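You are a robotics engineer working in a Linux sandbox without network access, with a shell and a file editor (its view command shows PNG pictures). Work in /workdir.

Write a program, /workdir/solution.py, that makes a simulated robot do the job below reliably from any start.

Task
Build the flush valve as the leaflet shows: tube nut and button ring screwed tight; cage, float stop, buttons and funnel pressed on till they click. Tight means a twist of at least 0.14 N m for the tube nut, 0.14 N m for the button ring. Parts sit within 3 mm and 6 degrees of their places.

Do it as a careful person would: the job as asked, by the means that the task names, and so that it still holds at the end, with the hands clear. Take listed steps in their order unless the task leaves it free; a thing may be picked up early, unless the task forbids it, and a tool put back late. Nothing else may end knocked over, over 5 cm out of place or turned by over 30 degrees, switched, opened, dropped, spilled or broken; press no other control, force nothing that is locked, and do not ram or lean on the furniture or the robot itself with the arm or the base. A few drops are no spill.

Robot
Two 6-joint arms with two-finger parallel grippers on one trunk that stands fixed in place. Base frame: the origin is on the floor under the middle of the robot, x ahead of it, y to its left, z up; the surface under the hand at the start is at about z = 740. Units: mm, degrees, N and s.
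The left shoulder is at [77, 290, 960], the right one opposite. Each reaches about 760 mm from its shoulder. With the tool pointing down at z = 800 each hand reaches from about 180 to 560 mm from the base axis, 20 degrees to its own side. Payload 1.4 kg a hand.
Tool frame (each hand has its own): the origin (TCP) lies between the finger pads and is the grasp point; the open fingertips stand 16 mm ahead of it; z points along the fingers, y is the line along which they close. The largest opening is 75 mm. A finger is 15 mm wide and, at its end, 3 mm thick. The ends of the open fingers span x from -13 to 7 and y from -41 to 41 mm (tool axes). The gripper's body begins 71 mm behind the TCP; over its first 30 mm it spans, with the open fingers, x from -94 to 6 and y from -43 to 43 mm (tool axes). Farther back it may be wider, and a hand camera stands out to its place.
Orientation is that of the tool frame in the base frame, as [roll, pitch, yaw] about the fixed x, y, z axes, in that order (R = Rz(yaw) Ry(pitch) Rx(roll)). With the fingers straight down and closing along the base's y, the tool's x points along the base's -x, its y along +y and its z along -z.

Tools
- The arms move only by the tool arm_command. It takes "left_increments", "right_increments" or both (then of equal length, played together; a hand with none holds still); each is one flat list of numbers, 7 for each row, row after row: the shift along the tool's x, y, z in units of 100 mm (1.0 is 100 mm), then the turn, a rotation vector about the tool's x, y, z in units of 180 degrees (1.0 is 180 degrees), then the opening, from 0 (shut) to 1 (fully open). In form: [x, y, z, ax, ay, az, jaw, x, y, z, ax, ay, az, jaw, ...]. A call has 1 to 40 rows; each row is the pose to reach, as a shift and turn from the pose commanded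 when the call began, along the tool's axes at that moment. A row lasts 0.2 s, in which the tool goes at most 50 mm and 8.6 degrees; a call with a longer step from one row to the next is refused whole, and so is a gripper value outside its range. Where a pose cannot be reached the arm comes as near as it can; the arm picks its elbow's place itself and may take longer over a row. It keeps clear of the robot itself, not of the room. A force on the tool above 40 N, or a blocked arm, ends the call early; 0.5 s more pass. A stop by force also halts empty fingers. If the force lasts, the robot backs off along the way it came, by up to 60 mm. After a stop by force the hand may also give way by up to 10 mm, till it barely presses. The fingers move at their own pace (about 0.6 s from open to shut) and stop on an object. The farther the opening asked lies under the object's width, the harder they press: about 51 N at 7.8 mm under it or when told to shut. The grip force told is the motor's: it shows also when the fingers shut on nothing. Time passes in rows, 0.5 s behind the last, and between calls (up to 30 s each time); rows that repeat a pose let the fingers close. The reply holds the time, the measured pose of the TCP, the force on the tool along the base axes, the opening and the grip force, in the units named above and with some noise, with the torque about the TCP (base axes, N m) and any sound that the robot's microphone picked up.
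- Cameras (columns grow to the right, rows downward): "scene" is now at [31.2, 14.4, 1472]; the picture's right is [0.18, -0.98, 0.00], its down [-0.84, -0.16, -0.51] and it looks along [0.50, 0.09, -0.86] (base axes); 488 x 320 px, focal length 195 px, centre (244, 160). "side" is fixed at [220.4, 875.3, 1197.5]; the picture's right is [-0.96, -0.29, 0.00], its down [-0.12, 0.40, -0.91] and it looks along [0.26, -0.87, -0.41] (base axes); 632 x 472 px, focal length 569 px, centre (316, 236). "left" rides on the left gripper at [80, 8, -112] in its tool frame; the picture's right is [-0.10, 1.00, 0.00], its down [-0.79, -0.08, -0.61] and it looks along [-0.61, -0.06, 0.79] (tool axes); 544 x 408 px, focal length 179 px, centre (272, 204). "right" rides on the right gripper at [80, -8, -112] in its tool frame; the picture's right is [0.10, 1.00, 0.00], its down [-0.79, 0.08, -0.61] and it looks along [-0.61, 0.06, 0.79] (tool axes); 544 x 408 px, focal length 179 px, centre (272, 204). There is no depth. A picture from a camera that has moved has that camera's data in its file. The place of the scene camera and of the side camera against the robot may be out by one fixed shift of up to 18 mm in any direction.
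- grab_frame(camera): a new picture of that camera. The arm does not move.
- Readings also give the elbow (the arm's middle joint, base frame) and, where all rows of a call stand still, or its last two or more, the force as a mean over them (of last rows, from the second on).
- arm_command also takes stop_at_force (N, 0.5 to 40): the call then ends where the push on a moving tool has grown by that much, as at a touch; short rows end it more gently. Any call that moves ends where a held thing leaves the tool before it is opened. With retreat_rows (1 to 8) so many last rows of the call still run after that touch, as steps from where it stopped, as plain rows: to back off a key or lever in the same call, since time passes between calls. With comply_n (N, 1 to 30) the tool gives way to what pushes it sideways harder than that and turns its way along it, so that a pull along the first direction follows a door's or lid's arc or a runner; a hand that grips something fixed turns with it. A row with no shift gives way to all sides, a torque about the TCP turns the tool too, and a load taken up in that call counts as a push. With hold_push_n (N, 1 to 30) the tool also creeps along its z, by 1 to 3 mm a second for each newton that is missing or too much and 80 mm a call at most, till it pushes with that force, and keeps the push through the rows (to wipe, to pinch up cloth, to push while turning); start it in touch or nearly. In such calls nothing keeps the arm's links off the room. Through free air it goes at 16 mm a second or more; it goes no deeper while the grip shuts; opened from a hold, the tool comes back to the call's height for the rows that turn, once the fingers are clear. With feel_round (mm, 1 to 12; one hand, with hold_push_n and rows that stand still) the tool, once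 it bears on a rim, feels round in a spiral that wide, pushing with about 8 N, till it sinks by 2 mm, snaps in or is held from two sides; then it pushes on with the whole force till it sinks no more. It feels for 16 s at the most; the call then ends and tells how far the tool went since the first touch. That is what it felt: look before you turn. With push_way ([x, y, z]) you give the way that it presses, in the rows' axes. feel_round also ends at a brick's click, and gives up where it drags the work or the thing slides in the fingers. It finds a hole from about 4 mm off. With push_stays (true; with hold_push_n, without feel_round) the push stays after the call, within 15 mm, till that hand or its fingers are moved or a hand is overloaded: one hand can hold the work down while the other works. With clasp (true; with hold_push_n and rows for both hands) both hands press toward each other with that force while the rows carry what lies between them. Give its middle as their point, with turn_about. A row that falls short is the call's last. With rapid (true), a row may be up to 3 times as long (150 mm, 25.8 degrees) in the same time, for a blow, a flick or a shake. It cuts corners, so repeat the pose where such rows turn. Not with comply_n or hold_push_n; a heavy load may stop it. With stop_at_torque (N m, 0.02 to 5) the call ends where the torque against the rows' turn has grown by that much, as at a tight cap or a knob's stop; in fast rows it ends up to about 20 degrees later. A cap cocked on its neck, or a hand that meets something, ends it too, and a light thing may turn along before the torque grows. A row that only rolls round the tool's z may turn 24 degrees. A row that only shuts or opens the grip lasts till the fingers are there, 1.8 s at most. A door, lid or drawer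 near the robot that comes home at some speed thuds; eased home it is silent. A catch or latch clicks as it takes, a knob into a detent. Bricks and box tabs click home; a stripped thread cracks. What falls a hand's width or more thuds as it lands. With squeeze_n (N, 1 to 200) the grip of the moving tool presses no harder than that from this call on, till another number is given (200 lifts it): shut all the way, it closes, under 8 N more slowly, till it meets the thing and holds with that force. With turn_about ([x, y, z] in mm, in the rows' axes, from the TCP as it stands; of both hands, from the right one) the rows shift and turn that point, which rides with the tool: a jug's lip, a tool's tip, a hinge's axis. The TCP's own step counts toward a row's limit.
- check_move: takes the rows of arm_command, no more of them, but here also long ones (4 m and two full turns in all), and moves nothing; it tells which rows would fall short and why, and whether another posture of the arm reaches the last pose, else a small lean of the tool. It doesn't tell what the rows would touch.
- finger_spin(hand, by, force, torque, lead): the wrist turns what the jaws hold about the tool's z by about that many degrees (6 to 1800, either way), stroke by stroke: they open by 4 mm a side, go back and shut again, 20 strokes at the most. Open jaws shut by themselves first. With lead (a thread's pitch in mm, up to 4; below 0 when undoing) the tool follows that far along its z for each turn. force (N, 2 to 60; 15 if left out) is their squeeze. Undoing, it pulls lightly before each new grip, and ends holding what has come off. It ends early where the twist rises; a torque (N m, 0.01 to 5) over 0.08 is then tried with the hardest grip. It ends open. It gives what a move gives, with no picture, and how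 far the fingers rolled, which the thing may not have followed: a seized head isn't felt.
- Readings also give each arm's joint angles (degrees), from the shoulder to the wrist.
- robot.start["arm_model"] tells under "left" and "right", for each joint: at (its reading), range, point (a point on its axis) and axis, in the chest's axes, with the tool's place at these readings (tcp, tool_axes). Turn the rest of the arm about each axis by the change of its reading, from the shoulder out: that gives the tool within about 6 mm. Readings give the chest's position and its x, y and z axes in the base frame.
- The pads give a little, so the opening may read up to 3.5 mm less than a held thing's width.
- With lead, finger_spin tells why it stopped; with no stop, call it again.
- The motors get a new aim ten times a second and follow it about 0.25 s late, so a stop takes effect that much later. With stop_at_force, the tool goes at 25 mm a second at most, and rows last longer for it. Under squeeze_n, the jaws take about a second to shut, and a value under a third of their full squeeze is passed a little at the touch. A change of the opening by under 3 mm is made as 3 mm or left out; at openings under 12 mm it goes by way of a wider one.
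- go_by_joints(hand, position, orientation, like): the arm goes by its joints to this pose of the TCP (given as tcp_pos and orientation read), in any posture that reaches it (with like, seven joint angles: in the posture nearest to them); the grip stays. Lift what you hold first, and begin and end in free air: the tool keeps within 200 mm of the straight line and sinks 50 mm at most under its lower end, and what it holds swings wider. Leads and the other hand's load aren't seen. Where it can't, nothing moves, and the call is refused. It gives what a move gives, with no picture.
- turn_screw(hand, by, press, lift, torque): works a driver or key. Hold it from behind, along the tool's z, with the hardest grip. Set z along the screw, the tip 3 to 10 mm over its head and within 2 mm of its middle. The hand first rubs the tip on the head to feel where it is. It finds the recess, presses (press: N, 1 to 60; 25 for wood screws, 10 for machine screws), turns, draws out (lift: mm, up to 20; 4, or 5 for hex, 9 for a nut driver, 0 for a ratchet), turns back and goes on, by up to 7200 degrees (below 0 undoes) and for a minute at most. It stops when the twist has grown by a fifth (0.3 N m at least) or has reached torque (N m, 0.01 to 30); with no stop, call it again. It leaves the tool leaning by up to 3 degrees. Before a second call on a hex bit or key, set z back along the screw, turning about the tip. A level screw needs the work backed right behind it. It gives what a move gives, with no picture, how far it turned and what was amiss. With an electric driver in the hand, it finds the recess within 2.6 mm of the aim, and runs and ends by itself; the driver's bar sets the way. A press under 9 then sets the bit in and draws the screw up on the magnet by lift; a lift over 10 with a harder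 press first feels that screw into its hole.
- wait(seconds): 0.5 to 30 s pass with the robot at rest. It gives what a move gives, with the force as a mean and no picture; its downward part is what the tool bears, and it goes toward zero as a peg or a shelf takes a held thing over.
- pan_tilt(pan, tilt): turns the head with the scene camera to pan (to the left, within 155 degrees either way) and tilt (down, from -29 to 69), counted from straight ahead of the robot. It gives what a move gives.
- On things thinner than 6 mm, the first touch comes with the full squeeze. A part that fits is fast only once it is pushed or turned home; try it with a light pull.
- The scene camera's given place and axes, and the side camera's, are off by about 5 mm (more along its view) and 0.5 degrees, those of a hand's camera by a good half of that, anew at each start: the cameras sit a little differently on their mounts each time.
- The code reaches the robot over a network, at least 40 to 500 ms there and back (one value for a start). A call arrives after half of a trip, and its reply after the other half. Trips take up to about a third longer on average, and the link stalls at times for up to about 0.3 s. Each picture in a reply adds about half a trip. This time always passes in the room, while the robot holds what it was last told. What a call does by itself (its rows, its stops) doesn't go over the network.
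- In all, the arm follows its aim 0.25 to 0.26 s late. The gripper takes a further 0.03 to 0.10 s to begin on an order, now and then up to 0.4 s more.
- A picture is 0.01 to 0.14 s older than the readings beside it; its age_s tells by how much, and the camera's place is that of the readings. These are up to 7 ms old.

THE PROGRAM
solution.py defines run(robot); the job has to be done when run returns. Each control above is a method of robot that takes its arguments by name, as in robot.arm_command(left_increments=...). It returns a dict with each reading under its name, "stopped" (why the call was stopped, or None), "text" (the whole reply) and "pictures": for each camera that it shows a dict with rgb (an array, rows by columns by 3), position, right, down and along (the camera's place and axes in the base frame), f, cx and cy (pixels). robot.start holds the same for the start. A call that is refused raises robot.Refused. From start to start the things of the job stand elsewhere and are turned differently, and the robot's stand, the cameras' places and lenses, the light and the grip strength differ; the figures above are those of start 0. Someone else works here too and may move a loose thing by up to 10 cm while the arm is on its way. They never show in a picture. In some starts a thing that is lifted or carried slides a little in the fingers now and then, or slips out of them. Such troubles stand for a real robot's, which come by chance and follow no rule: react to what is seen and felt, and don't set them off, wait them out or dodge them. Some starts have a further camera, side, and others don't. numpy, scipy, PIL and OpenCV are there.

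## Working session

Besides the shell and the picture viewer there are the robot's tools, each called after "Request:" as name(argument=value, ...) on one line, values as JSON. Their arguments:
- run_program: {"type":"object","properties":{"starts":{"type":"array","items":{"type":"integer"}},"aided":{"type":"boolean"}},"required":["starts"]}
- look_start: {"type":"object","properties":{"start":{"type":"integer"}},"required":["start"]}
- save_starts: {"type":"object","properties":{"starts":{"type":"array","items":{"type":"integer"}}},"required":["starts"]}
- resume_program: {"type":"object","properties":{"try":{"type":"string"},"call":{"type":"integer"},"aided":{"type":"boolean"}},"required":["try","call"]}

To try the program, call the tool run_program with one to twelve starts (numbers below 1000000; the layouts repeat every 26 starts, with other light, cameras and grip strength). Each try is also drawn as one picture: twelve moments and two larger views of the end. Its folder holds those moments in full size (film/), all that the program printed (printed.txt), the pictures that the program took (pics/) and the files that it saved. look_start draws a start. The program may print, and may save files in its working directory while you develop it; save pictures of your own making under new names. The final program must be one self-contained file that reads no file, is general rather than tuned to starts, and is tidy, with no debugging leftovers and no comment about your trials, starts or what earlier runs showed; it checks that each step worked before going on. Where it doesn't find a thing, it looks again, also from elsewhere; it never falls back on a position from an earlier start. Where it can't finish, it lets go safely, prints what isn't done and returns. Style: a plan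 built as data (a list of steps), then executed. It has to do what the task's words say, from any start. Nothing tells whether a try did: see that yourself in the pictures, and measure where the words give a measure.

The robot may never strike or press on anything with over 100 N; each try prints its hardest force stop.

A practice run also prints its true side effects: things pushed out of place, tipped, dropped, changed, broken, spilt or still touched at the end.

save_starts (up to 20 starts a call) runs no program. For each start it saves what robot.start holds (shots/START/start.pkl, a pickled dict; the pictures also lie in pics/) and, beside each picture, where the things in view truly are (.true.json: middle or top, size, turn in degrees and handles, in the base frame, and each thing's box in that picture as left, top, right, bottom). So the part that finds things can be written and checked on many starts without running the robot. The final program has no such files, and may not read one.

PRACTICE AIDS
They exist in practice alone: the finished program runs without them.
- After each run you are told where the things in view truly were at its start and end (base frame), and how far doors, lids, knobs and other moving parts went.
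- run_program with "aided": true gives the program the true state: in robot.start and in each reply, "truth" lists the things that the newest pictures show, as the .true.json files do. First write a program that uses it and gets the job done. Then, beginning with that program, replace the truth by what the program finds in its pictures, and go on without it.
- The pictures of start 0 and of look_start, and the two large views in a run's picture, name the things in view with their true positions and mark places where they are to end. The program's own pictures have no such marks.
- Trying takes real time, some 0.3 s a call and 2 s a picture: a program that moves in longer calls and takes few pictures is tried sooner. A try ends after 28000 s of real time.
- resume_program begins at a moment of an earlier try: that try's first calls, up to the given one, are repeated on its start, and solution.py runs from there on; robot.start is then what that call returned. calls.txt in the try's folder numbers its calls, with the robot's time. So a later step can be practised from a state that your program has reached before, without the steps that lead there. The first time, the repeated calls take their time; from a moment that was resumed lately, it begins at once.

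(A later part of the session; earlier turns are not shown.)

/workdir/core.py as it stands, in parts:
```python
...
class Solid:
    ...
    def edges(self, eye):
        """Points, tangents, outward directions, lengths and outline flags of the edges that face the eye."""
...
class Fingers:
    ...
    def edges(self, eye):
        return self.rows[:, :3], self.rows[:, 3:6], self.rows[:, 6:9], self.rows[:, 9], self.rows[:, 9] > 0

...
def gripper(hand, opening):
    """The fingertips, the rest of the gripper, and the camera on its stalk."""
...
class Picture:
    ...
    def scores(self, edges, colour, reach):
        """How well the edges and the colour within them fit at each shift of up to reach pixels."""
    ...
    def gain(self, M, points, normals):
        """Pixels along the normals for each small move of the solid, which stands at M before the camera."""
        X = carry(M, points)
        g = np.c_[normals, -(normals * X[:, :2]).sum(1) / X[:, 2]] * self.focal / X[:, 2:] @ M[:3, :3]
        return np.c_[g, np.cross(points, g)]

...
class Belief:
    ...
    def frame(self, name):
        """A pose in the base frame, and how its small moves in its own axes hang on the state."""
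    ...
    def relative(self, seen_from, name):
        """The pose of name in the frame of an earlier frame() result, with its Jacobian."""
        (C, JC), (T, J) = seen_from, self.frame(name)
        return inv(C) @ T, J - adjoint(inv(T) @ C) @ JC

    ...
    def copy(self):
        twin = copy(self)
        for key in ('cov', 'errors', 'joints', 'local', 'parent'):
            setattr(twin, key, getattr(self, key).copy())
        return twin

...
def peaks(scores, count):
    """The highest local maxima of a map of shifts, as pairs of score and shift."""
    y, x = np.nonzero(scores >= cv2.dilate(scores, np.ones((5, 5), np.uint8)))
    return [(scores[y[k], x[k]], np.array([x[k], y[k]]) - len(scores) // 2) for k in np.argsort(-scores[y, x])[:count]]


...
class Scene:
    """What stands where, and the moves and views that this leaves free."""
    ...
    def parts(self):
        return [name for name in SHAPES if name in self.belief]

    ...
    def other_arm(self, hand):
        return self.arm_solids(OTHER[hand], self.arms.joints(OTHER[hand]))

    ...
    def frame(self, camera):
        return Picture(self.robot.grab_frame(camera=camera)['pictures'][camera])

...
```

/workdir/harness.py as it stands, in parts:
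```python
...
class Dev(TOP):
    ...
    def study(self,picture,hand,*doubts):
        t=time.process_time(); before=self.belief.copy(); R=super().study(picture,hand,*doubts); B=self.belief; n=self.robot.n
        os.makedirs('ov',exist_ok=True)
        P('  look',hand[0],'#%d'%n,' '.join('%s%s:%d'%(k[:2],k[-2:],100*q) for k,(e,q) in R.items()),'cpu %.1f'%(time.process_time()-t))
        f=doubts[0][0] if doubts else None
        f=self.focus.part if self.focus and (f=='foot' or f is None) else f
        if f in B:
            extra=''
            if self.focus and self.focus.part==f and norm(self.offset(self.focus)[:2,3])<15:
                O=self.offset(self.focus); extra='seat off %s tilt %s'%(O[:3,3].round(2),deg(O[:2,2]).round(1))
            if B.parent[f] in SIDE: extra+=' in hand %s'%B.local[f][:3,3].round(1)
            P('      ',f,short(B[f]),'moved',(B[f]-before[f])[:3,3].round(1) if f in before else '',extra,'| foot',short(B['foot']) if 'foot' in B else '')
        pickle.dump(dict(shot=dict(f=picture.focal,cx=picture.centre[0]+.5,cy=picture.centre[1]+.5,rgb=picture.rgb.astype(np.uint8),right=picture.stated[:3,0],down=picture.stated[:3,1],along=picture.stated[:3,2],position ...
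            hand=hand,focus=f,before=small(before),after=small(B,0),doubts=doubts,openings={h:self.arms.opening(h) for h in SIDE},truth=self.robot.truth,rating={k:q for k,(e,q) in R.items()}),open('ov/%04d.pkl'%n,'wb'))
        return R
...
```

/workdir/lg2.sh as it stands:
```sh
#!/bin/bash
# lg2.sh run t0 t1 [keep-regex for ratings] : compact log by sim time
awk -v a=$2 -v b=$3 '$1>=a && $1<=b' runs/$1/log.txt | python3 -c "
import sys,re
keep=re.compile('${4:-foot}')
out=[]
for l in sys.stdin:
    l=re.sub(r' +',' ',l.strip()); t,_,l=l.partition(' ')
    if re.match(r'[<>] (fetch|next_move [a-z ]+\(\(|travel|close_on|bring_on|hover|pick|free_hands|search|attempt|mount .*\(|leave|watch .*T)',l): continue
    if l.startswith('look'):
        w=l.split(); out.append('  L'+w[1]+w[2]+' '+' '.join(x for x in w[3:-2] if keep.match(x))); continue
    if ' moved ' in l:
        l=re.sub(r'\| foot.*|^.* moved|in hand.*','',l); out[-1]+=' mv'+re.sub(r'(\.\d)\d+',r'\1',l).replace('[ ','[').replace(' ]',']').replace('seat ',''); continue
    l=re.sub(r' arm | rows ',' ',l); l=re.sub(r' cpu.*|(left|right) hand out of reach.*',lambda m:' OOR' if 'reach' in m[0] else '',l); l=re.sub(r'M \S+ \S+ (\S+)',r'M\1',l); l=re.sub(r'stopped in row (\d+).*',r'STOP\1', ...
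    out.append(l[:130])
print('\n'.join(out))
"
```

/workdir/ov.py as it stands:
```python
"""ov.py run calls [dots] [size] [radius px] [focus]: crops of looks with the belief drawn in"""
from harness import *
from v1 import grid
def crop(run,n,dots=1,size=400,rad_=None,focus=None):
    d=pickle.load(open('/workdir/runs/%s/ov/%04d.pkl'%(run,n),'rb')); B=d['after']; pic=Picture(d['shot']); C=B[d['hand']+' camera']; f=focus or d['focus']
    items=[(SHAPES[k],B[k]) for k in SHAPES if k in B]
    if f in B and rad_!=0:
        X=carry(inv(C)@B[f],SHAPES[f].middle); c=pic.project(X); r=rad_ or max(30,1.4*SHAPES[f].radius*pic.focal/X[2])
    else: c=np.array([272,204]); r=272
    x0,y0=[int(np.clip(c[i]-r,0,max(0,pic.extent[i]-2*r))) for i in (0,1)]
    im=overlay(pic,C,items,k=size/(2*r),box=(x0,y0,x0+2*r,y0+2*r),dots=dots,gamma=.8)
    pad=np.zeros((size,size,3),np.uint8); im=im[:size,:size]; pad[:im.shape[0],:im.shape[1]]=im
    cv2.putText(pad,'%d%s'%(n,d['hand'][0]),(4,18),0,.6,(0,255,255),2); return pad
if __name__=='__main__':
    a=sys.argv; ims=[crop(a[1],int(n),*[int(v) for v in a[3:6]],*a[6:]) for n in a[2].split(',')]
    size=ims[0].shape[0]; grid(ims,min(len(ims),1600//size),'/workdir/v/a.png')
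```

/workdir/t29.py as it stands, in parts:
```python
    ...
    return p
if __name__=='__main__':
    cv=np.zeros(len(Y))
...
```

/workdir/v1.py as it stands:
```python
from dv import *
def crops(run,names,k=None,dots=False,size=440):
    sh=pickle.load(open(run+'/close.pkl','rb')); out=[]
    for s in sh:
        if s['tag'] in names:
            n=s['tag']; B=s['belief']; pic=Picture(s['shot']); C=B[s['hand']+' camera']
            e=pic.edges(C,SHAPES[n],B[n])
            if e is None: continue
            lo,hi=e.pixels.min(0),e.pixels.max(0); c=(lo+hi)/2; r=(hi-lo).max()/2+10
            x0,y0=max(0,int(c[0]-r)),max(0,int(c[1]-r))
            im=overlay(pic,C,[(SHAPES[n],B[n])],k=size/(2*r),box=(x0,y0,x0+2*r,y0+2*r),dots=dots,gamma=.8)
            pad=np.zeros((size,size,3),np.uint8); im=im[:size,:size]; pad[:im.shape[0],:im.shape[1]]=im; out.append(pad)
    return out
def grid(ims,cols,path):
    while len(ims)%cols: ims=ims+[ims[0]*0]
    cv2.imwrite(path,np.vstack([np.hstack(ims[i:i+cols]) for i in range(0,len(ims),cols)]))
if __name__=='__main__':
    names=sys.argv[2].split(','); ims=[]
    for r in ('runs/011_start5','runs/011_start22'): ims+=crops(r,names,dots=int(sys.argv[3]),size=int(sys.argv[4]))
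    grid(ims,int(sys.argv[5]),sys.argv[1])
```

```bash
cd /workdir && cat src/h_find.py
```

```text
# ---------------------------------------------------------------- finding things

TABLE_HALF = np.array([357, 710.0])
TABLE_TOP = Solid(box((-357, 357), (-710, 710), (-1, 0)))
WALLS = Solid(box((365, 600), (-1000, 1000), (0, 900)), box((-600, 600), (-1100, -810), (0, 900)))
LEAFLET = Solid(Block([(x + t, y, z) for x, z in ((0, 0), (138, 263)) for y in (-210, 210) for t in (0, 4)]))
LEAFLET_ROOM = Solid(Block([(x, y, z) for x, z in ((-6, 0), (136, 272), (155, 272), (200, 0)) for y in (-222, 222)]))
UNSEEN = Solid(box((150, 900), (-800, 800), (-200, 6)))       # lifted to the height of the parts not yet found
LOOKOUTS = (290, 470, 30, 5), (450, 420, 0, 25), (300, 280, -10, 0), (470, 250, -25, 25), (440, 60, -10, 25), (300, 60, -30, 0)
SPOTS = np.mgrid[200:761:70, -630:631:70, TABLE:TABLE + 1].reshape(3, -1).T
CHANCE, SURE = 0.38, 1.2       # the score that a wrong pose may get; the evidence that settles where a part is


def overhead(picture):
    """The picture as a camera in the same place would take it if it looked straight down, at 4 mm a pixel."""
    eye = picture.stated[:3, 3]
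    v, u = np.mgrid[:330, :560]
    ground = np.dstack([1400.0 - 4 * v, 1120.0 - 4 * u, 0 * u + TABLE])
    return Picture(dict(rgb=picture.sample(picture.rgb, picture.project(carry(inv(picture.stated), ground))),
                        f=(eye[2] - TABLE) / 4, cx=(1122 - eye[1]) / 4, cy=(1402 - eye[0]) / 4, position=eye,
                        right=[0, -1, 0], down=[-1, 0, 0], along=[0, 0, -1]))


def locate(picture, camera, solid, colour, guesses, reach, screens=()):
    """Slides each guessed pose over the table by up to reach pixels; returns pairs of score and pose, best first."""
    found = []
    for T in guesses:
        edges = picture.edges(camera, solid, T, screens)
        if edges:
            (score, offset), = peaks(picture.scores(edges, colour, reach), 1)
            middle = carry(T, edges.points.mean(0))
            moved = picture.on_level(camera, picture.project(carry(inv(camera), middle)) + offset, middle[2])
            found.append((score * min(1, 0.3 + edges.seen), shift(*moved - middle) @ T))
    return sorted(found, key=lambda pair: -pair[0])


def find_furniture(picture):
    """The poses of the table and of the leaflet on it, and the worse of their scores."""
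    top = overhead(picture)

    def best(solid, colour, guesses, reach, yaws):
        score, T = locate(top, top.stated, solid, colour, guesses, reach)[0]
        for _ in range(2):
            score, T = locate(top, top.stated, solid, colour, T @ turn('z', yaws), 8)[0]
        return score, T

    guesses = shift(600, 0, TABLE) @ turn('z', np.arange(-60, 61, 2))
    score, table = best(TABLE_TOP, 'wood', guesses, 65, np.arange(-1, 1.1, 0.5))
    guesses = [table @ shift(x, y) @ turn('z', yaw) for x in (0, 150) for y in range(-450, 451, 150) for yaw in (-8, -3, 3, 8)]
    second, leaflet = best(LEAFLET, 'white', guesses, 35, np.arange(-4, 4.1))
    return table, leaflet, min(score, second)


def bare(picture, camera, screens):
    """Where in the picture the screens leave the nearer part of the table in sight."""
    width, height = picture.extent
    P = picture.on_level(camera, np.mgrid[1.5:width:4, 1.5:height:4].T, TABLE)
    points, eye = P.reshape(-1, 3), camera[:3, 3]
    free = norm(points - eye, axis=1) < 650
    for solid, T in screens:
        free[free] = ~solid.hides(carry(inv(T), points[free]), carry(inv(T), eye))
    return cv2.erode(np.kron(free.reshape(P.shape[:2]), np.ones((4, 4))).astype(np.uint8), np.ones((5, 5))) > 0


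def patches(mask):
    """The pixels of each patch in a mask."""
    count, labels, stats, _ = cv2.connectedComponentsWithStats(
        cv2.morphologyEx(mask.astype(np.uint8), cv2.MORPH_CLOSE, np.ones((3, 3))))
    return [np.argwhere(labels == k)[:, ::-1] for k in range(1, count) if 15 < stats[k, cv2.CC_STAT_AREA] < 25000]


def sightings(picture, camera, name, patch, screens):
    """The poses, for each way of resting, in which a part may explain a patch of its colour."""
    solid = SHAPES[name]

    def silhouette(T):
        return cv2.convexHull(picture.project(carry(inv(camera) @ T, solid.extremes)).astype(np.float32))

    def slide(T, yaws, reach):
        middle = shift(*carry(T, solid.middle))
        guesses = [S for S in middle @ turn('z', yaws) @ inv(middle) @ T if 0.12 < area / cv2.contourArea(silhouette(S)) < 3]
        return locate(picture, camera, solid, COLOUR[name], guesses, reach, screens)

    area = cv2.contourArea(cv2.convexHull(patch.astype(np.int32)))
    for rest in rests(name):
        spot = picture.on_level(camera, patch.mean(0), carry(rest, solid.middle)[2])
        reach = int(0.7 * solid.radius * picture.focal / norm(spot - camera[:3, 3])) + 4
        turned = name in KEYED or lying(rest)
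        found = slide(shift(*spot[:2]) @ rest, np.arange(0, 360, 15) if turned else [0], reach)[:2]
        if turned and found:
            found += slide(found[0][1], [180], reach)
            found = [pair for _, T in found for pair in slide(T, np.arange(-8, 9, 4), 3 + reach // 8)[:1]]
        yield from (T for score, T in found if score > CHANCE)


@dataclass
class Sight:
    """A picture of the table, the camera's pose, and the solids that hide some of it."""
    picture: Picture
    camera: np.ndarray
    screens: list

    def evidence(self, name, T):
        """How much this picture speaks for a part's being at T, or against it."""
        edges = self.picture.edges(self.camera, SHAPES[name], T, self.screens)
        if not edges:
            return 0.0
        score = self.picture.scores(edges, COLOUR[name], 3).max() * (1 if tilt(T) < 20 else 0.92)
        return (score - CHANCE) * edges.seen ** 2 * min(300 / norm((T - self.camera)[:3, 3]), 1.6)


@dataclass
class Lead:
    """A pose that a part may have, and the evidence for it."""
    name: str
    pose: np.ndarray
    weight: float = 0.0

    def weigh(self, sights):
        for sight in sights:
            if self.weight > -0.6:
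                self.weight += sight.evidence(self.name, self.pose)
        return self


def alike(name, A, B):
    """Whether two poses of a part may be two sightings of the same."""
    axis, middle = 0 if name in KEYED else 2, SHAPES[name].middle
    agree = A[:3, axis] @ B[:3, axis]
    return norm(carry(A, middle) - carry(B, middle)) < 45 and (abs(agree) if name in REVERSIBLE else agree) > 0.8


def overlap(name, T, other, S):
    return clearance(SHAPES[name], T[None], [(SHAPES[other], S)])[0] < 0 or (
        norm(carry(T, SHAPES[name].middle)[:2] - carry(S, SHAPES[other].middle)[:2]) < 25)


class Finder(Scene):
    """Finds the parts, and notices when one is no longer where it was."""

    def __init__(self, robot):
        super().__init__(robot)
        self.trust = dict.fromkeys(SHAPES, 0.0)     # how much speaks for each part's being where it is believed to be
        self.album, self.leads = [], []             # the pictures of the search that is under way, and what they suggest
        self.covered = np.zeros(len(SPOTS))         # how well each spot on the table has been searched
        self.unproven = set()                       # knobs that may rest the other way round than believed
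        self.viewpoint = np.zeros(3)

    def bottom(self, name):
        """The lowest of the parts that are put together with this one."""
        while self.belief.parent[name] in SHAPES:
            name = self.belief.parent[name]
        return name

    def family(self, name):
        return [other for other in self.parts() if self.bottom(other) == self.bottom(name)]

    def loose(self, name):
        return name not in self.belief or self.family(name) == [name] and not self.root(name)

    def unsure(self):
        return [name for name in SHAPES if self.trust[name] < SURE and self.loose(name)]

    def lose(self, name):
        """Stops trusting where a part is; the search for it begins there."""
        self.covered = norm(SPOTS[:, :2] - self.belief[name][:2, 3], axis=1) / 100
        self.trust[name] = 0.0

    def dropped(self, name):
        self.lose(name)
        self.belief.forget(name)
        self.unproven |= {name} & set(KNOBS)

    def inside_table(self, points):
        """How far inside the table's edges each point (x, y) is."""
        return (TABLE_HALF - abs((points - self.table[:2, 3]) @ self.table[:2, :2])).min(-1)

    def settle(self, name):
        """Takes in that a part rests on the table."""
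        belief = self.belief
        rest = min(rests(name), key=lambda R: abs(tilt(R) - tilt(belief[name])))
        if lying(rest):
            belief.pin(name, lambda T: T[2, 2:] - rest[2, 2:], [0.002, 0.1])
        else:
            belief.pin(name, lambda T: T[2, [0, 1, 3]] - rest[2, [0, 1, 3]], [0.001, 0.001, 0.1])

    def look(self, hand, *doubts):
        """Loose parts that new viewpoints should show and don't come into doubt."""
        rating, eye = super().look(hand, *doubts), self.belief[hand + ' camera'][:3, 3]
        if norm(eye - self.viewpoint) > 60:
            self.viewpoint = eye
            for name, (edges, share) in rating.items():
                if self.loose(name) and edges.seen > 0.8 and edges.size > 15:
                    self.trust[name] = min(self.trust[name] + share - FAIR, SURE + 1)
        return rating

    def discover(self, picture, hand, names):
        """Searches a picture for these parts, and puts each where all pictures together speak most for it."""
        belief = self.belief
        self.study(picture, hand)
        camera = belief[hand + ' camera']
        placed = {name: belief[name] for name in self.parts() if name not in names}
        sight = Sight(picture, camera, self.arm_solids(hand, self.arms.joints(hand))[:2] + self.other_arm(hand)
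                      + [(LEAFLET, self.leaflet)] + [(SHAPES[name], T) for name, T in placed.items()])
        free, X = bare(picture, camera, sight.screens), carry(inv(camera), SPOTS)
        pixels = picture.project(X)
        self.covered += picture.inside(pixels, 15) * picture.sample(np.float32(free), pixels) * (250 / norm(X, axis=1)) ** 2
        self.album = [sight] + self.album[:15]
        new = [Lead(name, belief[name]) for name in names if name in belief]
        new += [Lead(name, T) for name in names for patch in patches((picture.tint(COLOUR[name]) > 0.5) & free)
                if self.inside_table(picture.on_level(camera, patch.mean(0), TABLE + 10)[:2]) > -25
                for T in sightings(picture, camera, name, patch, sight.screens)]
        self.leads = ([lead.weigh([sight]) for lead in self.leads if lead.name in names and lead.weight > 0]
                      + [lead.weigh(self.album) for lead in new])
        self.leads.sort(key=lambda lead: -lead.weight)
        chosen = {}
        for lead in self.leads:
            name, T = lead.name, lead.pose
            if lead.weight > 0.1 and not any(overlap(name, T, other, S) for other, S in placed.items() if other != name):
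                if name not in chosen:
                    chosen[name], placed[name], self.trust[name] = lead, T, lead.weight
                elif not alike(name, T, placed[name]):
                    self.trust[name] = min(self.trust[name], 4 * (chosen[name].weight - lead.weight))
        for name in names:
            if name in belief and name in chosen and not alike(name, belief[name], placed[name]):
                belief.forget(name)
            if name in chosen and name not in belief:
                belief.put(name, hand + ' camera', inv(camera) @ placed[name], spread(10, 6))
                belief.attach(name, None)
                self.settle(name)
                self.unproven |= {name} & set(KNOBS) if lying(placed[name]) else set()
            self.trust[name] *= name in chosen
        self.study(picture, hand)

    def furnish(self, unseen=()):
        """Sets the fixed obstacles, with a lid over the table as high as the tallest of the unseen parts."""
        heights = [np.ptp(SHAPES[name].corners, axis=0)[[1, 2]].max() + 24 * (not self.loose(name)) for name in unseen]
        self.fixtures = [(UNSEEN, shift(z=TABLE + height)) for height in sorted(heights)[-1:]]
        if self.table is not None:
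            self.fixtures += [(WALLS, self.table), (LEAFLET_ROOM, self.leaflet)]

    def survey(self):
        """Finds the furniture with the head's camera, and takes pictures all over the table with the hands' cameras."""
        self.furnish(SHAPES)
        for hand in SIDE:
            self.park(hand)
        views, tour = [], []
        for pan, down_by in ((0, 58), (12, 52), (-12, 52)):
            self.robot.pan_tilt(pan=pan, tilt=down_by)
            picture = self.frame('scene')
            views.append((*find_furniture(picture), picture))
            if views[-1][2] > 0.5:
                break
        self.table, self.leaflet, _, overview = max(views, key=lambda view: view[2])
        self.furnish(SHAPES)
        for hand, side in SIDE.items():
            for x, y, heading, lean in LOOKOUTS:
                with suppress(NoWay):
                    self.travel(hand, shift(x, y * side, 940) @ down(heading * side, lean))
                    tour.append((hand, self.shoot(hand), self.arms.joints(hand)))
            self.park(hand)
        self.chart(tour, overview)

    def chart(self, tour, overview):
        """Goes through the pictures twice: the bright parts first serve to calibrate the cameras, then all are sought."""
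        belief, now = self.belief, dict(self.belief.joints)
        for names in ([name for name in SHAPES if COLOUR[name] in HUES], SHAPES):
            self.album, self.leads, self.trust = [], [], dict.fromkeys(SHAPES, 0.0)
            for hand, picture, joints in tour:
                belief.read(hand, joints)
                self.calibrate(hand, picture)
                self.discover(picture, hand, [name for name in self.unsure() if name in names])
                belief.read(hand, now[hand])
            belief.put('head', None, overview.stated, spread(14, 1.2))
            solids = {name: (SHAPES[name], COLOUR[name]) for name in self.parts()}
            overview.stated = align(belief, overview, 'head', solids, lambda *_: [])[0]['head']
            self.table, self.leaflet, _ = find_furniture(overview)

    def approach(self, point, merit, distances, but=()):
        """Takes either hand to where it sees a point; returns that hand, or None."""
        for hand in sorted(SIDE, key=lambda hand: norm(point[:2] - shoulder(hand)[:2])):
            for crowded in (True, False):
                if not self.busy(hand) and self.go_and_see(hand, point, merit, distances=distances, but=but):
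                    return hand
                if crowded and norm((self.belief[OTHER[hand]][:3, 3] - point)[:2]) < 250:
                    self.park(OTHER[hand])
        return None

    def overlook(self, point, radius, but):
        """Takes a hand to a view from above, and from a side picked by chance, of all within a radius of the point."""
        side, near = unit(self.random.normal(size=2)), max(160, 4.5 * radius)
        return self.approach(point, lambda way: 0.7 * way[:, :2] @ side - 2 * abs(way[:, 2] - 0.8),
                             near + np.array([0, 50, 110, 180]), but)

    def relocate(self):
        """Finds the valve again after it has been moved."""
        family = self.family('foot')
        self.furnish(family)
        for _ in range(6):
            hand = self.overlook(carry(self.belief['foot'], [0, 0, 50]), 65, family)
            if hand and self.sees(hand, 'foot', 60, range(0, 360, 20)):
                self.trust['foot'] = 2 * SURE
                break
        self.furnish()

    def search(self, *needed):
        """Looks at the parts in doubt from new sides, and over the table for the missing, till all are known."""
        belief, visits = self.belief, dict.fromkeys(SHAPES, 0)
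        if self.trust['foot'] < SURE and not self.loose('foot'):
            self.relocate()
        for _ in range(40):
            unsure = self.unsure()
            wanted = [name for name in unsure if name in needed or visits[name] < 8 or name == 'foot']
            if not wanted:
                break
            self.furnish(unsure)
            name = min(wanted, key=lambda name: visits[name] + 2.5 * (name not in belief))
            visits[name] += 1
            if name in belief and (visits[name] == 1 or self.trust[name] > 0 and visits[name] % 4):
                hand = self.overlook(carry(belief[name], SHAPES[name].middle), SHAPES[name].radius, unsure)
            else:
                spot = SPOTS[(self.covered + 99 * (self.inside_table(SPOTS[:, :2]) < 0)).argmin()]
                self.covered += 0.7 * (norm(SPOTS - spot, axis=1) < 80)
                hand = self.overlook(spot, 50, unsure)
            if hand:
                self.discover(self.shoot(hand), hand, unsure)
            if visits[name] > 5 and self.trust[name] > SURE / 2:
                self.trust[name] = SURE
        self.album, self.leads = [], []
        self.furnish()
        missing = [name for name in ('foot', *needed) if self.trust[name] < SURE / 4 and name in self.unsure()]
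        if missing:
            raise Trouble('cannot find the ' + ' and the '.join(missing))

    def hollowness(self, name, top):
        """How much one end of a knob looks like the one with the bore, or None if it can't be seen."""
        profile, belief = SHAPES[name].pieces[0].profile, self.belief
        bore, (radius, height) = profile[1, 0], profile.max(0)
        outward = belief[name][:3, 2] * (1 if top else -1)
        hand = self.approach(carry(belief[name], [0, 0, height * top]), lambda way: 3 * (way @ outward).clip(None, 0.85),
                             (130, 160, 200), [name])
        if hand and self.sees(hand, name):
            picture, M = self.shoot(hand), inv(belief[hand + ' camera']) @ belief[name]
            if unit(-M[:3, 3]) @ M[:3, 2] * (1 if top else -1) > 0.4:
                a = np.linspace(0, 2 * np.pi, 24, endpoint=False)
                inner, outer = (picture.sample(picture.rgb, picture.project(carry(
                    M, np.c_[r * np.cos(a), r * np.sin(a), 0 * a + height * top]))) for r in (0.45 * bore, (bore + radius) / 2))
                face = np.median(outer, axis=0)
                return np.median(norm(inner - face, axis=1)) / (norm(face) + 30)
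        return None

    def check_ends(self, name):
        """Looks from close by which way round a knob rests; it stays unproven till that was seen with it standing."""
        belief, votes = self.belief, 0.0
        up = belief[name][2, 2]
        for sign in (1, -1):
            value = self.hollowness(name, sign > 0) if sign * up > -0.5 and abs(votes) < 0.2 else None
            votes += 0 if value is None else sign * (0.3 - value)
        if votes < 0:
            middle = shift(*SHAPES[name].middle)
            belief.local[name] = belief[name] @ middle @ turn('x', 180) @ inv(middle)
        if votes and not lying(belief[name]):
            self.unproven.discard(name)

    def likeness(self, rating, name):
        """How well a picture bears out a part and its family."""
        seen = [rating[other] for other in self.family(name) if other in rating]
        return np.average([share for _, share in seen], weights=[edges.weight.sum() for edges, _ in seen]) if seen else 0

    def sees(self, hand, name, mm=30, yaws=(0, -15, 15, -30, 30)):
        """Whether a new picture shows the part within about so many mm and such turns; the belief follows it."""
        picture, belief, base = self.shoot(hand), self.belief, self.bottom(name)
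        best = self.likeness(self.study(picture, hand, (base, spread([4, 4, 0.1], [0.1, 0.1, 6]))), name), belief.copy()
        if best[0] > (FAIR if mm <= 30 else 0.6):
            return True
        before, turned = belief.copy(), base in KEYED or lying(belief[base])
        for yaw in yaws if turned else (0,):
            belief.become(before.copy())
            middle = shift(*carry(belief[base], SHAPES[base].middle))
            belief.local[base] = middle @ turn('z', yaw) @ inv(middle) @ belief[base]
            belief.loosen(base, spread([mm, mm, 0.1], [0.1, 0.1, 8]))
            best = max(best, (self.likeness(self.study(picture, hand), name), belief.copy()), key=lambda pair: pair[0])
        belief.become(best[1] if best[0] > 0.55 else before)
        return best[0] > 0.55
```

```bash
cd /workdir && ./lg2.sh 029_start55 740 790 'foot|riat' | cut -c1-200 | head -60
```

```text
#539 l 1 {sq: 35} 350.4 -20.6 767.7 F -0 0 -0 M0.00 jaw 42.9 30.8
#540 l 4 351.1 -21.0 796.0 F 2 -2 -1 M-0.01 jaw 42.9 30.7
  Ll#542 foot:74 riat:89 mv [0.1 -0.1 0.1] 
#543 l 27 398.0 162.1 874.8 F 4 -1 2 M0.00 jaw 42.9 31.2
#544 r 23 567.0 110.1 981.3 F -8 -4 -1 M-0.05 jaw 23.9 0.0
< watch (right)
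  Ll#546 foot:71 riat:81 mv [-0.7 -2.3 -0.3] off [1.1 -2.0 73.3] tilt [0.5 0.1] 
  Lr#550 foot:64 riat:32 mv [-0.1 0.3 0.] off [2.3 -7.9 73.4] tilt [0.4 0.1] 
#551 l 4 405.2 168.3 869.7 F 0 -0 1 M0.03 jaw 42.9 31.3
  Ll#553 foot:72 riat:84 mv [-0.4 -1.2 -0.4] off [0.4 6.7 68.1] tilt [-0.2 -0.2] 
  Lr#554 foot:32 riat:86 mv [1.5 7.8 0.3] off [-5.6 6.8 68.3] tilt [1.2 -1.] 
#555 l 4 404.1 161.1 869.5 F 2 -0 -1 M0.01 jaw 42.9 30.8
  Ll#557 foot:68 riat:84 mv [-0.7 -5.3 1.3] off [4.3 4.8 69.2] tilt [-1. -0.4] 
  Lr#558 foot:58 riat:86 mv [1.1 6.5 -1.] off [-0.1 3.6 68.2] tilt [-0.2 -0.4] 
#559 l 2 400.2 160.1 869.8 F -1 1 -0 M-0.05 jaw 42.9 31.2
  Ll#561 foot:65 riat:81 mv [-1.2 -6.2 1.3] off [3.2 0.6 69.9] tilt [-1. 0.5] 
  Lr#563 foot:59 riat:75 mv [1.1 5.4 -1.] off [-1.0 -0.4 68.9] tilt [-0.5 0.6] 
#564 l 9 400.8 159.4 863.6 F 1 0 5 M-0.05 jaw 42.6 30.7
  Ll#566 foot:71 riat:79 mv [-1.7 -5.3 1.5] off [3.9 1.1 64.1] tilt [-0.4 -0.] 
  Lr#567 foot:57 riat:35 mv [-0. 0.1 -0.2] off [3.4 -3.4 63.8] tilt [-0.6 0.] 
#568 l 3 401.9 163.9 867.7 F -2 -0 0 M-0.01 jaw 42.6 30.3
  Ll#570 foot:66 riat:80 mv [-0.6 -1.3 -0.5] off [1.9 2.1 67.9] tilt [-0.2 0.2] 
  Lr#571 foot:51 riat:81 mv [-0.3 1.4 0.3] off [1.6 1.8 68.2] tilt [-0.2 0.1] 
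#572 l 2 398.7 164.4 867.9 F 2 -0 -1 M0.05 jaw 42.6 30.7
  Ll#574 foot:67 riat:79 mv [-0.3 0.6 0.1] off [-1.0 0.0 67.9] tilt [-0.2 0.1] 
  Lr#575 foot:57 riat:83 mv [-0.1 0.6 0.3] off [-1.1 0.1 68.1] tilt [-0.2 0.1] 
#576 l 8 399.7 162.7 855.0 F -0 0 1 M-0.03 jaw 42.6 30.2
  Ll#578 foot:72 riat:79 mv [-0. 0.5 0.2] off [0.4 1.5 55.4] tilt [0.1 0.] 
  Lr#580 foot:57 riat:77 mv [-0.3 0.8 0.2] off [0.2 1.3 55.5] tilt [0.2 0.1] 
#581 l 6 399.1 162.7 849.6 F 1 -1 1 M0.02 jaw 42.6 30.5
  Ll#583 foot:69 riat:81 mv [-0.3 0.2 0.2] off [0.1 1.1 50.0] tilt [0. -0.] 
  Lr#585 foot:57 riat:82 mv [-0.2 0.5 0.1] off [0. 0.9 50.0] tilt [0.2 -0.] 
> lower left ring float
#586 l 5 398.2 162.1 836.4 F -0 0 0 M0.00 jaw 42.6 30.8
#587 l 5 398.3 163.5 823.8 F -0 0 1 M0.00 jaw 42.6 30.8
#588 l 5 397.4 162.4 810.4 F -0 0 1 M0.00 jaw 42.6 30.5
```

```bash
cd /workdir && python3 ov.py 029_start55 546,550,554,558,567,571 1 500 110 "ring float"
```

```text
(no output)
```

View /workdir/v/a.png

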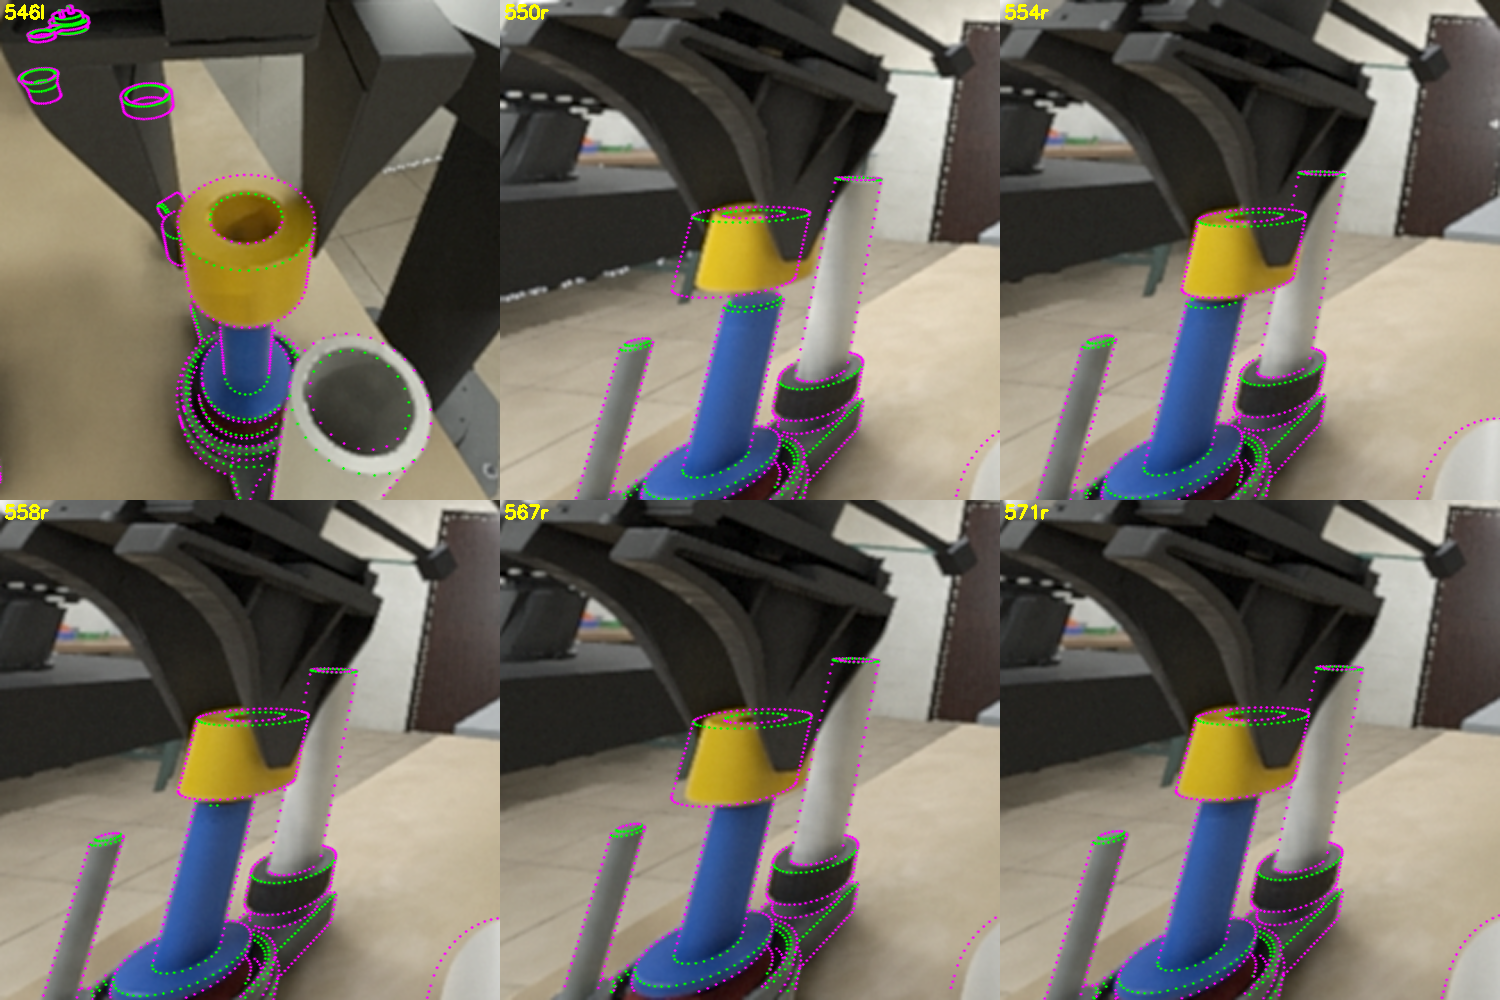

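```bash
cd /workdir && cat src/e_belief.py
```

```text
# ---------------------------------------------------------------- what is known, and how surely

def spread(mm, degrees):
    return np.r_[np.broadcast_to(mm, 3), rad(np.broadcast_to(degrees, 3))]


# An arm's errors: joint offsets, their drift with posture, the joints' give under the hand's weight, the shoulder's pose.
OFFSET, DRIFT, GIVE, BASE = (slice(6 * k, 6 * k + 6) for k in range(4))
ARM_SPREAD = np.r_[1.2, 1.2, 1.2, 4, 4, 4, 0.15, 0.2, 0.2, 0.3, 0.3, 0.3, 0, 0.3, 0.3, 0.6, 0.6, 0.6, spread(10, 0.6)]
ARM_USUAL = np.r_[np.zeros(12), 0, 0.05, 0.05, 0.4, 0.5, 0, spread(0, [0, -0.7, 0])]
HAND_MASS_CENTRE = np.array([-44, 0, -110.0])


def weight_levers(points, axes, tool):
    return np.cross(axes, carry(tool, HAND_MASS_CENTRE)[..., None, :] - points)[..., 2] / -100


def nudged(T, step):
    """A pose shifted along its parent's axes and turned about them where it stands."""
    return pose(Rotation.from_rotvec(step[3:]).as_matrix() @ T[:3, :3], T[:3, 3] + step[:3])


def own_axes(T):
    """Turns such a step into the pose's own axes."""
    return np.kron(np.eye(2), T[:3, :3].T)


class Belief:
    """An iterated Kalman filter over both arms' errors and a tree of poses: cameras, parts and their parents."""

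    def __init__(self, names):
        self.slot, size = {}, 0
        for name in (*SIDE, *names):
            width = len(ARM_SPREAD) if name in SIDE else 6
            self.slot[name], size = slice(size, size + width), size + width
        self.cov = np.zeros((size, size))
        self.errors, self.joints, self.local, self.parent = {}, {}, {}, {}
        for hand in SIDE:
            self.errors[hand] = ARM_USUAL
            self.cov[self.slot[hand], self.slot[hand]] = np.diag(ARM_SPREAD ** 2)

    def __contains__(self, name):
        return name in self.local

    def read(self, hand, q):
        """Takes new joint readings; the drift fades and is renewed as the joints move."""
        moved = abs(q - self.joints.get(hand, q))
        self.joints[hand] = q
        keep = np.exp(-(moved.sum() / 300 + 0.15 * np.tanh(moved.max() / 2) ** 2))
        rows = np.arange(len(self.cov))[self.slot[hand]][DRIFT]
        self.errors[hand] = np.array(self.errors[hand])
        self.errors[hand][DRIFT] *= keep
        self.cov[rows] *= keep
        self.cov[:, rows] *= keep
        self.cov[rows, rows] += (1 - keep ** 2) * ARM_SPREAD[DRIFT] ** 2

    def base(self, hand):
        return shift(*shoulder(hand)) @ exp(self.errors[hand][BASE]) @ shift(*-shoulder(hand))

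    def bend(self, hand, q):
        e = self.errors[hand]
        return e[OFFSET] + e[DRIFT] + e[GIVE] * weight_levers(*joint_screws(hand, q))

    def tool(self, hand, q):
        """Where the tool truly is at these readings."""
        return self.base(hand) @ links(hand, q + self.bend(hand, q))[-1]

    def reach(self, hand, T):
        """The readings at which the tool truly is at T."""
        q = joints_for(hand, inv(self.base(hand)) @ T)
        return q - self.bend(hand, q - self.errors[hand][OFFSET])

    def frame(self, name):
        """A pose in the base frame, and how its small moves in its own axes hang on the state."""
        if name in SIDE:
            q = self.joints[name]
            points, axes, T = joint_screws(name, q + self.bend(name, q))
            turns = adjoint(inv(T)) @ rad(np.c_[np.cross(points, axes), axes].T)
            J = np.zeros((6, len(self.cov)))
            J[:, self.slot[name]] = np.c_[turns, turns, turns * weight_levers(points, axes, T),
                                          adjoint(inv(T) @ shift(*shoulder(name))) @ own_axes(self.base(name))]
            return self.base(name) @ T, J
        if name is None:
            return np.eye(4), np.zeros((6, len(self.cov)))
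        T, J = self.frame(self.parent[name])
        J = adjoint(inv(self.local[name])) @ J
        J[:, self.slot[name]] += own_axes(self.local[name])
        return T @ self.local[name], J

    def __getitem__(self, name):
        if name in SIDE:
            return self.tool(name, self.joints[name])
        return np.eye(4) if name is None else self[self.parent[name]] @ self.local[name]

    def relative(self, seen_from, name):
        """The pose of name in the frame of an earlier frame() result, with its Jacobian."""
        (C, JC), (T, J) = seen_from, self.frame(name)
        return inv(C) @ T, J - adjoint(inv(T) @ C) @ JC

    def put(self, name, parent, local, sigma, axes=None):
        """Starts afresh with a pose in the parent's frame."""
        self.parent[name], self.local[name] = parent, local
        self.cov[self.slot[name]] = self.cov[:, self.slot[name]] = 0
        self.loosen(name, sigma, axes)

    def loosen(self, name, sigma, axes=None):
        """Allows for an unseen move, given along the axes of a frame that is told in the parent's (default: these)."""
        A = np.eye(6) if axes is None else adjoint(shift(*-self.local[name][:3, 3]) @ axes)
        self.cov[self.slot[name], self.slot[name]] += A * sigma ** 2 @ A.T

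    def attach(self, name, parent):
        """Hangs a pose on another parent without changing what is known."""
        local, J = self.relative(self.frame(parent), name)
        J = own_axes(local).T @ J
        self.cov[self.slot[name]] = J @ self.cov
        self.cov[:, self.slot[name]] = self.cov @ J.T
        self.parent[name], self.local[name] = parent, local

    def pin(self, name, misfit, sigma):
        """Takes in that misfit(pose in the parent's frame) is zero within sigma."""
        local, sigma = self.local[name], np.asarray(sigma, float)
        H = np.zeros((len(sigma), len(self.cov)))
        H[:, self.slot[name]] = np.transpose([misfit(nudged(local, 1e-4 * e)) - misfit(local) for e in np.eye(6)]) / 1e-4
        self.become(self.updated(H / sigma[:, None], -misfit(local) / sigma)[0])

    def become(self, other):
        vars(self).update(vars(other))

    def forget(self, name):
        del self.local[name], self.parent[name]
        self.cov[self.slot[name]] = self.cov[:, self.slot[name]] = 0

    def copy(self):
        twin = copy(self)
        for key in ('cov', 'errors', 'joints', 'local', 'parent'):
            setattr(twin, key, getattr(self, key).copy())
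        return twin

    def updated(self, H, z):
        """The belief after measurements z = H dx + unit noise, and the step dx to it."""
        PH = self.cov @ H.T
        K = np.linalg.solve(H @ PH + np.eye(len(z)), PH.T).T
        dx, new = K @ z, self.copy()
        new.cov = self.cov - K @ PH.T
        new.cov = (new.cov + new.cov.T) / 2
        new.errors = {hand: e + dx[self.slot[hand]] for hand, e in self.errors.items()}
        new.local = {name: nudged(T, dx[self.slot[name]]) for name, T in self.local.items()}
        return new, dx


def edge_evidence(picture, M, give, edges, targets, weight, scale):
    """Boils the matched edges of one solid down to six rows of unit noise; edges may all seem a little out or aside."""
    miss = ((targets - picture.project(carry(M, edges.points))) * edges.normals).sum(1)
    J = picture.gain(M, edges.points, edges.normals)
    J = np.c_[J, 0.25 * edges.outline, 0.12 * edges.normals, give * J[:, [0, 0, 1, 1]] * edges.points[:, [0, 1, 0, 1]]]
    weight = weight / (1 + (miss / scale) ** 2)
    weight = weight / (1 + weight.sum() / 80) / 0.35 ** 2
    A, b = J.T * weight @ J, J.T * weight @ miss
    nuisance = A[:6, 6:] @ np.linalg.inv(A[6:, 6:] + np.eye(7))
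    power, axes = np.linalg.eigh(A[:6, :6] - nuisance @ A[6:, :6])
    root = np.sqrt(power.clip(1e-6))
    return root[:, None] * axes.T, axes.T @ (b[:6] - nuisance @ b[6:]) / root


def peaks(scores, count):
    """The highest local maxima of a map of shifts, as pairs of score and shift."""
    y, x = np.nonzero(scores >= cv2.dilate(scores, np.ones((5, 5), np.uint8)))
    return [(scores[y[k], x[k]], np.array([x[k], y[k]]) - len(scores) // 2) for k in np.argsort(-scores[y, x])[:count]]


def consistent_shifts(candidates, cov):
    """The likeliest choice among candidates (index, gain, shift), given the joint covariance of all shifts."""
    best, best_total = {}, 0
    for seed in sorted(candidates, key=lambda c: -c[1])[:6]:
        mean, C, chosen, total, left = np.zeros(len(cov)), cov, {}, 0, [seed]
        while left:
            rated = []
            for k, gain, offset in left:
                at = slice(2 * k, 2 * k + 2)
                miss = offset - mean[at]
                surprise = miss @ np.linalg.solve(C[at, at], miss)
                rated.append((gain - surprise / 2 if surprise < 20 else -1, k, at, miss, offset))
            gain, k, at, miss, offset = max(rated, key=lambda r: r[0])
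            if gain <= 0:
                break
            K = C[:, at] @ np.linalg.inv(C[at, at])
            mean, C, chosen[k], total = mean + K @ miss, C - K @ C[at], offset, total + gain
            left = [c for c in candidates if c[0] not in chosen]
        if total > best_total:
            best, best_total = chosen, total
    return best


def align(prior, picture, camera, solids, screens):
    """Fits the belief to the edges of the solids (name: solid and colour); screens(belief, name) may hide them.

    Returns the new belief and, for each solid in view, its edges and how well the picture bears them out.
    """
    def edges_of(belief, names):
        C = belief[camera]
        found = {name: picture.edges(C, solids[name][0], belief[name], screens(belief, name)) for name in names}
        return {name: edges for name, edges in found.items() if edges and edges.size > 5}

    in_view, eye = edges_of(prior, solids), prior.frame(camera)
    names, rows, slack, candidates = list(in_view), [], [], []
    for k, (name, edges) in enumerate(in_view.items()):
        M, J = prior.relative(eye, name)
        rows.append(picture.gain(M, np.tile(edges.points.mean(0), (2, 1)), np.eye(2)) @ J)
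        slack += [1.2 + 0.015 * edges.size] * 2
        reach = int(min(3.5 * np.sqrt(np.diag(rows[k] @ prior.cov @ rows[k].T).max()) + 4, 60))
        candidates += [(k, 25 * (score - 0.2), offset)
                       for score, offset in peaks(picture.scores(edges, solids[name][1], reach), 4) if score > 0.2]
    chosen = {}
    if candidates:
        H, slack = np.vstack(rows), np.array(slack)
        chosen = consistent_shifts(candidates, H @ prior.cov @ H.T + np.diag(slack ** 2))
    rating = {name: (edges, 0.0) for name, edges in in_view.items()}
    while chosen:
        pick = np.ravel([(2 * k, 2 * k + 1) for k in chosen])
        belief, dx = prior.updated(H[pick] / slack[pick, None], np.ravel(list(chosen.values())) / slack[pick])
        doubt = belief.cov
        for shrink in (1.0, 0.5, 0.0):
            matched, eye = {}, belief.frame(camera)
            for name, edges in edges_of(belief, [names[k] for k in chosen]).items():
                M, J = belief.relative(eye, name)
                G = picture.gain(M, edges.points, edges.normals)
                sigma = np.hypot(0.8, shrink * np.sqrt((G @ (J @ doubt @ J.T) * G).sum(1)))
                offset, strength = picture.match(edges, sigma)
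                weight = edges.weight / edges.length.clip(2) * strength / (strength + 15)
                weight *= 0.4 if solids[name][1] == 'chrome' else 1
                matched[name] = edges, edges.pixels + offset[:, None] * edges.normals, weight, 0.6 * sigma
            for _ in range(2 * bool(matched)):
                eye, blocks = belief.frame(camera), []
                for name, evidence in matched.items():
                    M, J = belief.relative(eye, name)
                    A, z = edge_evidence(picture, M, solids[name][0].give, *evidence)
                    blocks.append(np.c_[A @ J, z + A @ J @ dx])
                blocks = np.vstack(blocks)
                belief, dx = prior.updated(blocks[:, :-1], blocks[:, -1])
        for name, edges in edges_of(belief, matched).items():
            rating[name] = edges, picture.agreement(edges, solids[name][1])
        good = {k: offset for k, offset in chosen.items() if rating[names[k]][1] > FAIR}
        if len(good) == len(chosen):
            return belief, rating
        chosen = good
    return prior, rating


FAIR = 0.35
```

```bash
cd /workdir && cat > rp2.py <<'EOF'
"""replay one look: prior sigma and best shifts per part"""
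from harness import *
np.set_printoptions(precision=1,suppress=True,linewidth=200)
def load(run,n):
    d=pickle.load(open('/workdir/runs/%s/ov/%04d.pkl'%(run,n),'rb')); return d,Picture(d['shot'])
def scene(d):
    S=Scene.__new__(Scene); S.belief=d['before'].copy(); S.held={}
    class A:
        def opening(s,h): return d['openings'][h]
        def joints(s,h): return S.belief.joints[h]
    S.arms=A(); return S
if __name__=='__main__':
  for n in sys.argv[2].split(','):
    d,pic=load(sys.argv[1],int(n)); S=scene(d); B=S.belief; cam=d['hand']+' camera'; eye=B.frame(cam)
    print('==',n,d['hand'],'q',B.joints[d['hand']],'after',{k:round(v,2) for k,v in d['rating'].items()})
    for name in S.parts():
        scr=[(SHAPES[k],B[k]) for k in S.parts() if k!=name]+S.other_arm(d['hand'])[:3]+[(s,B[d['hand']]) for s in gripper(d['hand'],round(d['openings'][d['hand']]))[:2]]
        e=pic.edges(B[cam],SHAPES[name],B[name],scr)
        if e and e.size>5:
            M,J=B.relative(eye,name); H=pic.gain(M,np.tile(e.points.mean(0),(2,1)),np.eye(2))@J
            print('  %-12s dist %3.0f sigma px'%(name,M[2,3]),np.sqrt(np.diag(H@B.cov@H.T)),[(round(float(s),2),o.tolist()) for s,o in peaks(pic.scores(e,COLOUR[name],20),2)])
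EOF
python3 rp2.py 029_start55 546,550,553
```

```text
== 546 left q [ 23.9  23.2  99.7  55.   79.2 -81.6] after {'foot': np.float64(0.71), 'tube': np.float64(0.73), 'nut': np.float64(0.73), 'seal': np.float64(0.84), 'piston': np.float64(0.75), 'ring float': np.float64(0.81), 'cage': np.float64(0.73), 'large button': np.float64(0.77)}
  foot         dist 225 sigma px [2.2 1.7] [(0.94, [0, -3]), (0.42, [7, -4])]
  tube         dist 171 sigma px [3.3 2.6] [(1.04, [-1, -5]), (0.31, [-7, -15])]
  nut          dist 165 sigma px [2.8 2.4] [(0.85, [-1, -3]), (0.47, [4, -14])]
  seal         dist 214 sigma px [2.2 1.7] [(0.89, [1, -3]), (0.88, [3, -7])]
  piston       dist 205 sigma px [2.1 1.6] [(0.95, [1, -2]), (0.61, [4, -14])]
  ring float   dist 151 sigma px [0.4 0.7] [(1.08, [0, 1]), (0.29, [1, -7])]
  cage         dist 230 sigma px [3.2 2.1] [(1.01, [2, -2]), (0.33, [5, -16])]
  large button dist 462 sigma px [2.2 1.8] [(0.97, [0, -1]), (0.32, [3, 5])]
== 550 right q [ 28.7  63.6  30.4  33.7  38.1 -35.3] after {'foot': np.float64(0.64), 'tube': np.float64(0.49), 'nut': np.float64(0.8), 'seal': np.float64(0.62), 'piston': np.float64(0.72), 'ring float': np.float64(0.33), 'cage': np.float64(0.07), 'float stop': np.float64(0.75)}
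  foot         dist 169 sigma px [3.3 3.5] [(0.42, [-11, 1]), (0.39, [-20, -1])]
  tube         dist 235 sigma px [1.8 2.1] [(0.57, [-10, 2]), (0.53, [7, -17])]
  nut          dist 237 sigma px [2.6 2.8] [(0.73, [-11, 4]), (0.32, [-11, -5])]
  seal         dist 173 sigma px [3.4 3.7] [(0.81, [-15, 18]), (0.73, [-16, 3])]
  piston       dist 176 sigma px [3.3 3.4] [(0.76, [-14, 4]), (0.45, [17, -11])]
  ring float   dist 192 sigma px [2.6 2.8] [(1.27, [-15, 5]), (0.26, [15, -2])]
  cage         dist  80 sigma px [2.9 4.3] [(1.0, [-13, 4]), (0.13, [18, 15])]
  float stop   dist 263 sigma px [2.7 4.2] [(1.22, [-6, 4]), (0.21, [-5, 16])]
== 553 left q [ 22.4  23.9  99.8  53.8  79.  -83.3] after {'foot': np.float64(0.73), 'tube': np.float64(0.79), 'nut': np.float64(0.68), 'seal': np.float64(0.74), 'piston': np.float64(0.75), 'ring float': np.float64(0.85), 'cage': np.float64(0.72), 'large button': np.float64(0.76)}
  foot         dist 222 sigma px [1.1 1.1] [(0.84, [-2, 5]), (0.49, [4, 3])]
  tube         dist 167 sigma px [1.9 2.3] [(1.08, [-2, 7]), (0.2, [-12, -5])]
  nut          dist 161 sigma px [1.4 1.8] [(0.76, [-3, 8]), (0.43, [4, -4])]
  seal         dist 210 sigma px [1.1 1.1] [(0.88, [0, 1]), (0.79, [-3, 12])]
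  piston       dist 202 sigma px [1.1 1.1] [(0.87, [-2, 4]), (0.65, [1, -7])]
  ring float   dist 151 sigma px [0.3 0.2] [(1.09, [0, 0]), (0.23, [-2, 10])]
  cage         dist 231 sigma px [1.3 0.9] [(0.99, [1, -2]), (0.31, [3, -15])]
  large button dist 466 sigma px [1.  0.8] [(0.94, [0, 0]), (0.24, [5, 6])]
```

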